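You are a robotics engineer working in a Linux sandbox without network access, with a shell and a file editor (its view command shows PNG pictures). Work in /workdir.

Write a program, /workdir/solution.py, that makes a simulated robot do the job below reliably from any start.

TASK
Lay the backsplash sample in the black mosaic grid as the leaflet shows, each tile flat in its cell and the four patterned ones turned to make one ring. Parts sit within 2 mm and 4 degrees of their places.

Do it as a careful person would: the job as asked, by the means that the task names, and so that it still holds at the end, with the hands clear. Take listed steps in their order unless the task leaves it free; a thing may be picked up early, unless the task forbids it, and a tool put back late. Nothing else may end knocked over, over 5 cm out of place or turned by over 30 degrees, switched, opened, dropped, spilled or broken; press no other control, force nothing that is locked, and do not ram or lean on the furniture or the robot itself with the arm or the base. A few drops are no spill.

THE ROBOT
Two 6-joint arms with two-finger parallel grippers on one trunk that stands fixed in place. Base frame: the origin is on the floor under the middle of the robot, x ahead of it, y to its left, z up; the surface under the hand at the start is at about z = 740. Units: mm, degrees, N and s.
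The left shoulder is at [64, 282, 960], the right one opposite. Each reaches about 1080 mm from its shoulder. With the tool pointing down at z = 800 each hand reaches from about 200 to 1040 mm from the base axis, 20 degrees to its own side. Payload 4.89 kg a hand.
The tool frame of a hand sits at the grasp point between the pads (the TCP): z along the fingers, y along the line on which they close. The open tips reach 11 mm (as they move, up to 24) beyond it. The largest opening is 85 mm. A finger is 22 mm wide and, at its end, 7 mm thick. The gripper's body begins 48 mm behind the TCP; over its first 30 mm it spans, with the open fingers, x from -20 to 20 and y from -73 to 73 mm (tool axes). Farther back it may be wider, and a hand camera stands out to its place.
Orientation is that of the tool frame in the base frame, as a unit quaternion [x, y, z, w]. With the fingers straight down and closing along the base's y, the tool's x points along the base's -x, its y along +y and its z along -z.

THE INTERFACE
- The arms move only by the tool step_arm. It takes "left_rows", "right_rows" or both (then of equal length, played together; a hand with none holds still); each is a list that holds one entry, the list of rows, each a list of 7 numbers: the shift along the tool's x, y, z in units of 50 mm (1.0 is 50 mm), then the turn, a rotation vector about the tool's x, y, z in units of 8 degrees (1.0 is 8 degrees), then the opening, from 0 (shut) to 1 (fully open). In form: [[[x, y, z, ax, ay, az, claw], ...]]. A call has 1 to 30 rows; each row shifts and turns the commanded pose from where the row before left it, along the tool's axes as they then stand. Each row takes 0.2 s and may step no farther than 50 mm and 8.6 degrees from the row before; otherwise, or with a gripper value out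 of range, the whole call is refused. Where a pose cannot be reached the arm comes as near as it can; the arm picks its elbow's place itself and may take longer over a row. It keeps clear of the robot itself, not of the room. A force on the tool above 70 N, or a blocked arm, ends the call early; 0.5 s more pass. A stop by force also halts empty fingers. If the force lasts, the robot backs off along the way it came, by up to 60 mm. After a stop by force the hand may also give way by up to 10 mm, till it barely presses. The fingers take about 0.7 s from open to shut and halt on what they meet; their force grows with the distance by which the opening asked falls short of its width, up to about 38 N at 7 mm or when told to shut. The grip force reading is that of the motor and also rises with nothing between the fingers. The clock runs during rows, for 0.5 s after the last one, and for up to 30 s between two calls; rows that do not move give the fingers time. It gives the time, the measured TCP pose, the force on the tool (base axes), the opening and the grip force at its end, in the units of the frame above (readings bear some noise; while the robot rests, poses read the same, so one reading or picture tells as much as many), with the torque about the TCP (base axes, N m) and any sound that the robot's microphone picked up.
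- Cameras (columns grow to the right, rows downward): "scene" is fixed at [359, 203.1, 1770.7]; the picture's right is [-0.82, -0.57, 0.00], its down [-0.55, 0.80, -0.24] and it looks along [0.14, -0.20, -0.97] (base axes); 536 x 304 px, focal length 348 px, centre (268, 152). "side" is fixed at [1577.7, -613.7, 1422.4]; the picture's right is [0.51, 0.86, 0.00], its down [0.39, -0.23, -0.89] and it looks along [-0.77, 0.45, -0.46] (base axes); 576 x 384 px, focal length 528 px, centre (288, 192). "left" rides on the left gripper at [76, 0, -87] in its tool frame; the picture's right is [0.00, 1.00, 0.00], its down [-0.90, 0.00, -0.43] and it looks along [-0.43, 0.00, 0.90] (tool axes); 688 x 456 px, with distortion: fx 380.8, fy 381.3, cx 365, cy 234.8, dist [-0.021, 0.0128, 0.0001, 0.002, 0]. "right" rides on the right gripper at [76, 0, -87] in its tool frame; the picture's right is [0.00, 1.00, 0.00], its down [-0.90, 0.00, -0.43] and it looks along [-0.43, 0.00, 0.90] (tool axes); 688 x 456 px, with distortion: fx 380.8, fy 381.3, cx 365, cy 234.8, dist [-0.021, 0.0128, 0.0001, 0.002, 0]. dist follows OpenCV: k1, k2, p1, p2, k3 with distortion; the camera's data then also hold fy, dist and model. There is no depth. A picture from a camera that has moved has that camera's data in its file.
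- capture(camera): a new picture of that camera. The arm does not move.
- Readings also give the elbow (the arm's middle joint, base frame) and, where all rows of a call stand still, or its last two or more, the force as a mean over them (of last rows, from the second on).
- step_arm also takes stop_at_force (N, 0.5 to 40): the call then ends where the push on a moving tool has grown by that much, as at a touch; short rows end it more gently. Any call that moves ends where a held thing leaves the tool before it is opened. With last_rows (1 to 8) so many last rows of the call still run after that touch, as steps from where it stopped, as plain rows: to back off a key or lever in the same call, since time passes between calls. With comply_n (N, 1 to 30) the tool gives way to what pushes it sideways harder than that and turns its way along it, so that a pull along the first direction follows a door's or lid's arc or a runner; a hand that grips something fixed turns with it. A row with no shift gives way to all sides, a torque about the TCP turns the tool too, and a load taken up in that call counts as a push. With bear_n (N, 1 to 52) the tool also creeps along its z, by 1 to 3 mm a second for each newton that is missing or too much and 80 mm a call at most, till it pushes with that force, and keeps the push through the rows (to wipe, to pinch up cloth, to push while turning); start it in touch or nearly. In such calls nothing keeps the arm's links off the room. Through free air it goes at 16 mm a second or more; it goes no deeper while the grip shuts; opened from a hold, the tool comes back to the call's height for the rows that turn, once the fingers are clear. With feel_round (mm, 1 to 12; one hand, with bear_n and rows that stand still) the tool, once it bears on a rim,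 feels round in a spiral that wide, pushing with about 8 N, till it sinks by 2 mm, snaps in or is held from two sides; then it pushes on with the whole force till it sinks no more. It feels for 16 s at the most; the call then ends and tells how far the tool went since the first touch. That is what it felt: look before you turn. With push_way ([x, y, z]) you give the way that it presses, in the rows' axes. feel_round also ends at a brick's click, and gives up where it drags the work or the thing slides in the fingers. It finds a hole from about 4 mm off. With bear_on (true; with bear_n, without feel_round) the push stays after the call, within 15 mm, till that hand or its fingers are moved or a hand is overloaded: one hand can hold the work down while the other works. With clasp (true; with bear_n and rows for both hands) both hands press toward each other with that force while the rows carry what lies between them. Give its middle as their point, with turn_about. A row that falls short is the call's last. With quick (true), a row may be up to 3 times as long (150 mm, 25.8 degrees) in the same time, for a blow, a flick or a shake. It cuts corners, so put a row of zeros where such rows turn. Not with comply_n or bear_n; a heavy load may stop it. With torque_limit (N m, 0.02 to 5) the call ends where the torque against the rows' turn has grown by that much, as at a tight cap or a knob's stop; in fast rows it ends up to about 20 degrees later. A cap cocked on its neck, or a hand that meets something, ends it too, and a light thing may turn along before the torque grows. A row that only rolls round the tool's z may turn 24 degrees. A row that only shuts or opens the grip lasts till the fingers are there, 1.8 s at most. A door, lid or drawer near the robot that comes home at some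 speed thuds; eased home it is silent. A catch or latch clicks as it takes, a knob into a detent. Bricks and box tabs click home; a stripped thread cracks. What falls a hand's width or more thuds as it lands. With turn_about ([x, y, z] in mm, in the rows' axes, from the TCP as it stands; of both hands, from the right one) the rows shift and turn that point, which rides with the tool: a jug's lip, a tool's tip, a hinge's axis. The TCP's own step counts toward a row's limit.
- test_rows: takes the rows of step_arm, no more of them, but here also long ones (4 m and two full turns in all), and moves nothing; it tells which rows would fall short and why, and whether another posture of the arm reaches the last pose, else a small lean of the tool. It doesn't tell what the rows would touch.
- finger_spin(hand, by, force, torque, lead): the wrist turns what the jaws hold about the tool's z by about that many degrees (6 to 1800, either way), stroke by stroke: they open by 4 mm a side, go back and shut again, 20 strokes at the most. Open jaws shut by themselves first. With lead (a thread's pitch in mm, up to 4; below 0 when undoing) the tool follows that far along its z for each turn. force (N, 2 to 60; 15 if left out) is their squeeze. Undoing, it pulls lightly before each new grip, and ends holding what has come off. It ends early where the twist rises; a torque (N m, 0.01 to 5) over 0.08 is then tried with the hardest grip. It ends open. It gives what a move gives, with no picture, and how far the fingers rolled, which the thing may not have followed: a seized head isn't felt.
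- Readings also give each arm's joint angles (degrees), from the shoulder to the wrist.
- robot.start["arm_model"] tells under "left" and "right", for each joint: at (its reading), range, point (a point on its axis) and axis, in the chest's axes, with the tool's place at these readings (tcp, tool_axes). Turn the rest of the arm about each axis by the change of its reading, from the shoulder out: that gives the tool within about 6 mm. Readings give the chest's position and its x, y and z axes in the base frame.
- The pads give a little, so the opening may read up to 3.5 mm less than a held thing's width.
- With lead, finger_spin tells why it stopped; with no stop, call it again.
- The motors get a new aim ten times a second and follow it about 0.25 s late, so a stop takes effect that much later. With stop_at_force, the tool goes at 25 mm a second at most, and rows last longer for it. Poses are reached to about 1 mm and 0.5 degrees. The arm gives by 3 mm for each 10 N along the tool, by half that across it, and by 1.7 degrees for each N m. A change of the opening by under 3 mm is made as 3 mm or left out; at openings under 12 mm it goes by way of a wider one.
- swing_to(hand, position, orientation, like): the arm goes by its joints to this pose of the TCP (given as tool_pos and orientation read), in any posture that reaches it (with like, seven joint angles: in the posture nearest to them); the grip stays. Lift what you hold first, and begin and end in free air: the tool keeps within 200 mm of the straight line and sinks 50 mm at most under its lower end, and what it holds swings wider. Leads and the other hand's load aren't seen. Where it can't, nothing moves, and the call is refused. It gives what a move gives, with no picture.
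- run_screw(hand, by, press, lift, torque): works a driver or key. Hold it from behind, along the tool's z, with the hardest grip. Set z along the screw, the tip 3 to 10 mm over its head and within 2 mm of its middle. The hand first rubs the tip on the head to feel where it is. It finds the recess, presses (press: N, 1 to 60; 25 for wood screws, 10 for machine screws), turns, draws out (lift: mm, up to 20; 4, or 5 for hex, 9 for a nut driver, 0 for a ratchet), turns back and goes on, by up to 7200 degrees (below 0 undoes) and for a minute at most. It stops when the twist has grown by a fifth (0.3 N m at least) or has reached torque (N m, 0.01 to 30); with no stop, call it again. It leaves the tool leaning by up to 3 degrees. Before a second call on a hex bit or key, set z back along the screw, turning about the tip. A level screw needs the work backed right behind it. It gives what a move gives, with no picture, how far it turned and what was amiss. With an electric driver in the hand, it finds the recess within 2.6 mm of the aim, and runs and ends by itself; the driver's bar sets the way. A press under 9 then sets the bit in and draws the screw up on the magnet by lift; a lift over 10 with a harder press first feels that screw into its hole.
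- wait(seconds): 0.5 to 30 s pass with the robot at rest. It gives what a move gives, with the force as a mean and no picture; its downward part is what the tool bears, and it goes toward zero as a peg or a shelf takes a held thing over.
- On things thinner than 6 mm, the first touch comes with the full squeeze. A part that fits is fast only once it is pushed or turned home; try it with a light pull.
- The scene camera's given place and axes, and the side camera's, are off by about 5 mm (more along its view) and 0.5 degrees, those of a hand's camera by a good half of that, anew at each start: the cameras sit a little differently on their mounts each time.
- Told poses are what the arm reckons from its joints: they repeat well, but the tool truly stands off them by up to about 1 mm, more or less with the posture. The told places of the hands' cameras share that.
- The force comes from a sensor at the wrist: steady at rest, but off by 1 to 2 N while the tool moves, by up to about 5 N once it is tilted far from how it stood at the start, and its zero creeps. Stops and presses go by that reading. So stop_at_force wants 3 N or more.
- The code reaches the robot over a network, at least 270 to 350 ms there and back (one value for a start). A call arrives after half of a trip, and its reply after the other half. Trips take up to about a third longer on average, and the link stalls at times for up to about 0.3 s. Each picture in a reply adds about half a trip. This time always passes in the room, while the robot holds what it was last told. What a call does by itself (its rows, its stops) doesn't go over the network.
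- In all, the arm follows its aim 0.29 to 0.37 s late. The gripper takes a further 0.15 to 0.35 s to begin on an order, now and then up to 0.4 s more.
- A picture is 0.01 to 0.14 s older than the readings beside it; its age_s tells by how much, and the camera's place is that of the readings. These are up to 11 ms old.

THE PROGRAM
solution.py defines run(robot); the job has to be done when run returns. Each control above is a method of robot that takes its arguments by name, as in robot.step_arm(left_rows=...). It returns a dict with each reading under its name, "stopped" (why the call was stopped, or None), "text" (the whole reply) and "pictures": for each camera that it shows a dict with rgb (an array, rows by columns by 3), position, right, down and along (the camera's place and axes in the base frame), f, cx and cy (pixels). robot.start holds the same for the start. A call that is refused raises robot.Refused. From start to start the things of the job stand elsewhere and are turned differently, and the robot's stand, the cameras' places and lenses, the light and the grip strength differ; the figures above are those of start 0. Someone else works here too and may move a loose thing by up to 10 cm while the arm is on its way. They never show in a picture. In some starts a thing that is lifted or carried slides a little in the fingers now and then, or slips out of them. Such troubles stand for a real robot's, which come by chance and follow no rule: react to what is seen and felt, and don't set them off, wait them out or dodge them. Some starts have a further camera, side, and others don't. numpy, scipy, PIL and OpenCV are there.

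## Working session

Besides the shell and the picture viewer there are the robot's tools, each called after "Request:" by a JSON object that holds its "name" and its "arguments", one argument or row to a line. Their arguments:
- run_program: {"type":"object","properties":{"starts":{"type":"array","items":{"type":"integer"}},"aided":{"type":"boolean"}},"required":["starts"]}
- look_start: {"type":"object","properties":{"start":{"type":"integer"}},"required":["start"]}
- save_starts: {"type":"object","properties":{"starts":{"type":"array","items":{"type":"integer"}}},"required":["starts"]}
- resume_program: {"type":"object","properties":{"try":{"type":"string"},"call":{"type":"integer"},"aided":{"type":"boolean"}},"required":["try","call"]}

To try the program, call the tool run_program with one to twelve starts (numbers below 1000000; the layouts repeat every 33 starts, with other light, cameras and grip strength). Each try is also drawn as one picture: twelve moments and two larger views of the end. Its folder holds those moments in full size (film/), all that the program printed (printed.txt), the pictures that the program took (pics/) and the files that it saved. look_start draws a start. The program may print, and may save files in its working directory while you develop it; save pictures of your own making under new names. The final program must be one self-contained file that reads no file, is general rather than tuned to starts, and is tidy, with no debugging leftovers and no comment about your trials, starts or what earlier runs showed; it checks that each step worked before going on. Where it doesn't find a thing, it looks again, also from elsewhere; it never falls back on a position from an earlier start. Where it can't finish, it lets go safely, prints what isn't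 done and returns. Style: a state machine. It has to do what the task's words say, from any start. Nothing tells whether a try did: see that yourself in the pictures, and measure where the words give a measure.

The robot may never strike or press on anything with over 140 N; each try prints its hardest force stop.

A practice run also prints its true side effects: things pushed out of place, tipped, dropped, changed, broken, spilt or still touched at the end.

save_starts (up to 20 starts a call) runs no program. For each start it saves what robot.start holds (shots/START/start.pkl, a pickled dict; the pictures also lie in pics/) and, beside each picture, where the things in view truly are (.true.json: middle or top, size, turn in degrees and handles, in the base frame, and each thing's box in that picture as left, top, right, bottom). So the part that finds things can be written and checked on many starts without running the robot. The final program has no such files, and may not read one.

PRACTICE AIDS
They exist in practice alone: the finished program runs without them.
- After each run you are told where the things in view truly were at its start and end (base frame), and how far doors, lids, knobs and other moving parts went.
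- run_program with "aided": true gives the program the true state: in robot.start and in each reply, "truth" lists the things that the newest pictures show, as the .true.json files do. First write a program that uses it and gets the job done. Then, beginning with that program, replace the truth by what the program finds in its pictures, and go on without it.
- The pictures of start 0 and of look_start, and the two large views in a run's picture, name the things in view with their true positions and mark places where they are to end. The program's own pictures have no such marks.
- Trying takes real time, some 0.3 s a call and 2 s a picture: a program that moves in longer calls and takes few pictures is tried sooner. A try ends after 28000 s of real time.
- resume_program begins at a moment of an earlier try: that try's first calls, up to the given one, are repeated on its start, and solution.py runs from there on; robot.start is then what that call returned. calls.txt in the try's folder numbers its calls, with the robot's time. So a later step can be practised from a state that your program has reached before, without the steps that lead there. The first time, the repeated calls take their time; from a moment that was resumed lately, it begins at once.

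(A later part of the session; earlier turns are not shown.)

View /workdir/dev/o.png

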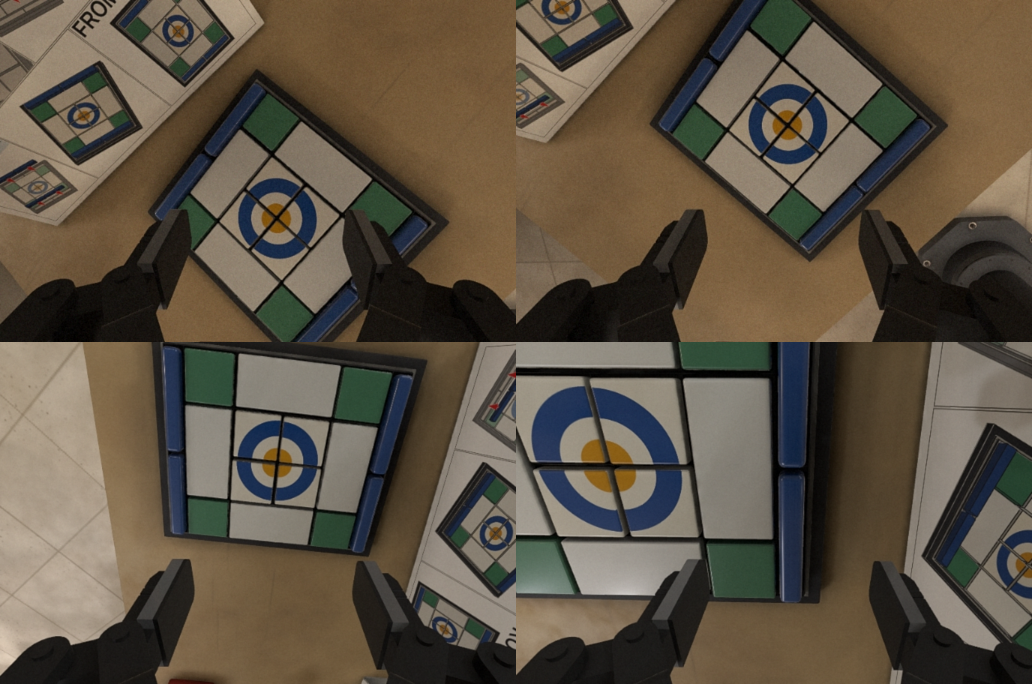

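```bash
cd /workdir && wc solution.py && python3 -m py_compile solution.py && echo compiled; rm -rf __pycache__; grep -nE "open\(|imwrite|imread|pickle|truth|np\.load|np\.save|sleep" solution.py; echo ---; grep -nE "^(import|from) " solution.py; echo ---; grep -n "print(" solution.py; echo ---; for d in runs/028_start* runs/029_start*; do echo "$d: $(tail -n 1 $d/printed.txt)"; done
```

```text
  2357  14243 114531 solution.py
compiled
936:    def in_open(self, view, xy):
948:            needed = max(np.interp(self.in_open(view, edge), [0.3, 0.85, 1], [0.85, 0.6, 0.35]), 0.7 * (score < 0.68))
985:            if chart.at(shades["bench"], face).mean() > 0.6 and self.in_open(view, face) > 0.9:
1004:            if near_bench.mean() > 0.5 and self.in_open(view, pose[None, :2]) and all(
---
6:import itertools
7:from dataclasses import dataclass
8:from functools import partial
10:import cv2
11:import numpy as np
12:from scipy import ndimage
13:from scipy.optimize import linear_sum_assignment
14:from scipy.spatial import ConvexHull
15:from scipy.spatial.transform import Rotation
---
1825:                print(f"{state.__name__}: {trouble}")
1929:            print("survey: the grid does not show")
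2018:        print(f"choose: no way to lay a {kind.name} tile")
2344:                print(f"finish: {trouble}")
2349:            print("Not done: tiles that don't lie flat in their cells:", ", ".join(amiss))
2351:            print("Done: all tiles are laid.")
2353:            print(f"Not done: the grid stands {np.linalg.norm(self.displaced):.0f} mm from its place.")
---
runs/028_start260: Done: all tiles are laid.
runs/028_start261: Done: all tiles are laid.
runs/028_start262: Done: all tiles are laid.
runs/028_start263: Done: all tiles are laid.
runs/028_start264: Done: all tiles are laid.
runs/028_start265: Done: all tiles are laid.
runs/028_start266: Done: all tiles are laid.
runs/028_start267: Done: all tiles are laid.
runs/028_start268: Done: all tiles are laid.
runs/028_start269: Done: all tiles are laid.
runs/029_start270: Done: all tiles are laid.
runs/029_start271: Done: all tiles are laid.
runs/029_start272: Done: all tiles are laid.
runs/029_start273: Done: all tiles are laid.
runs/029_start274: Done: all tiles are laid.
runs/029_start275: Done: all tiles are laid.
runs/029_start276: Done: all tiles are laid.
runs/029_start277: Done: all tiles are laid.
runs/029_start278: Done: all tiles are laid.
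runs/029_start279: Done: all tiles are laid.
```

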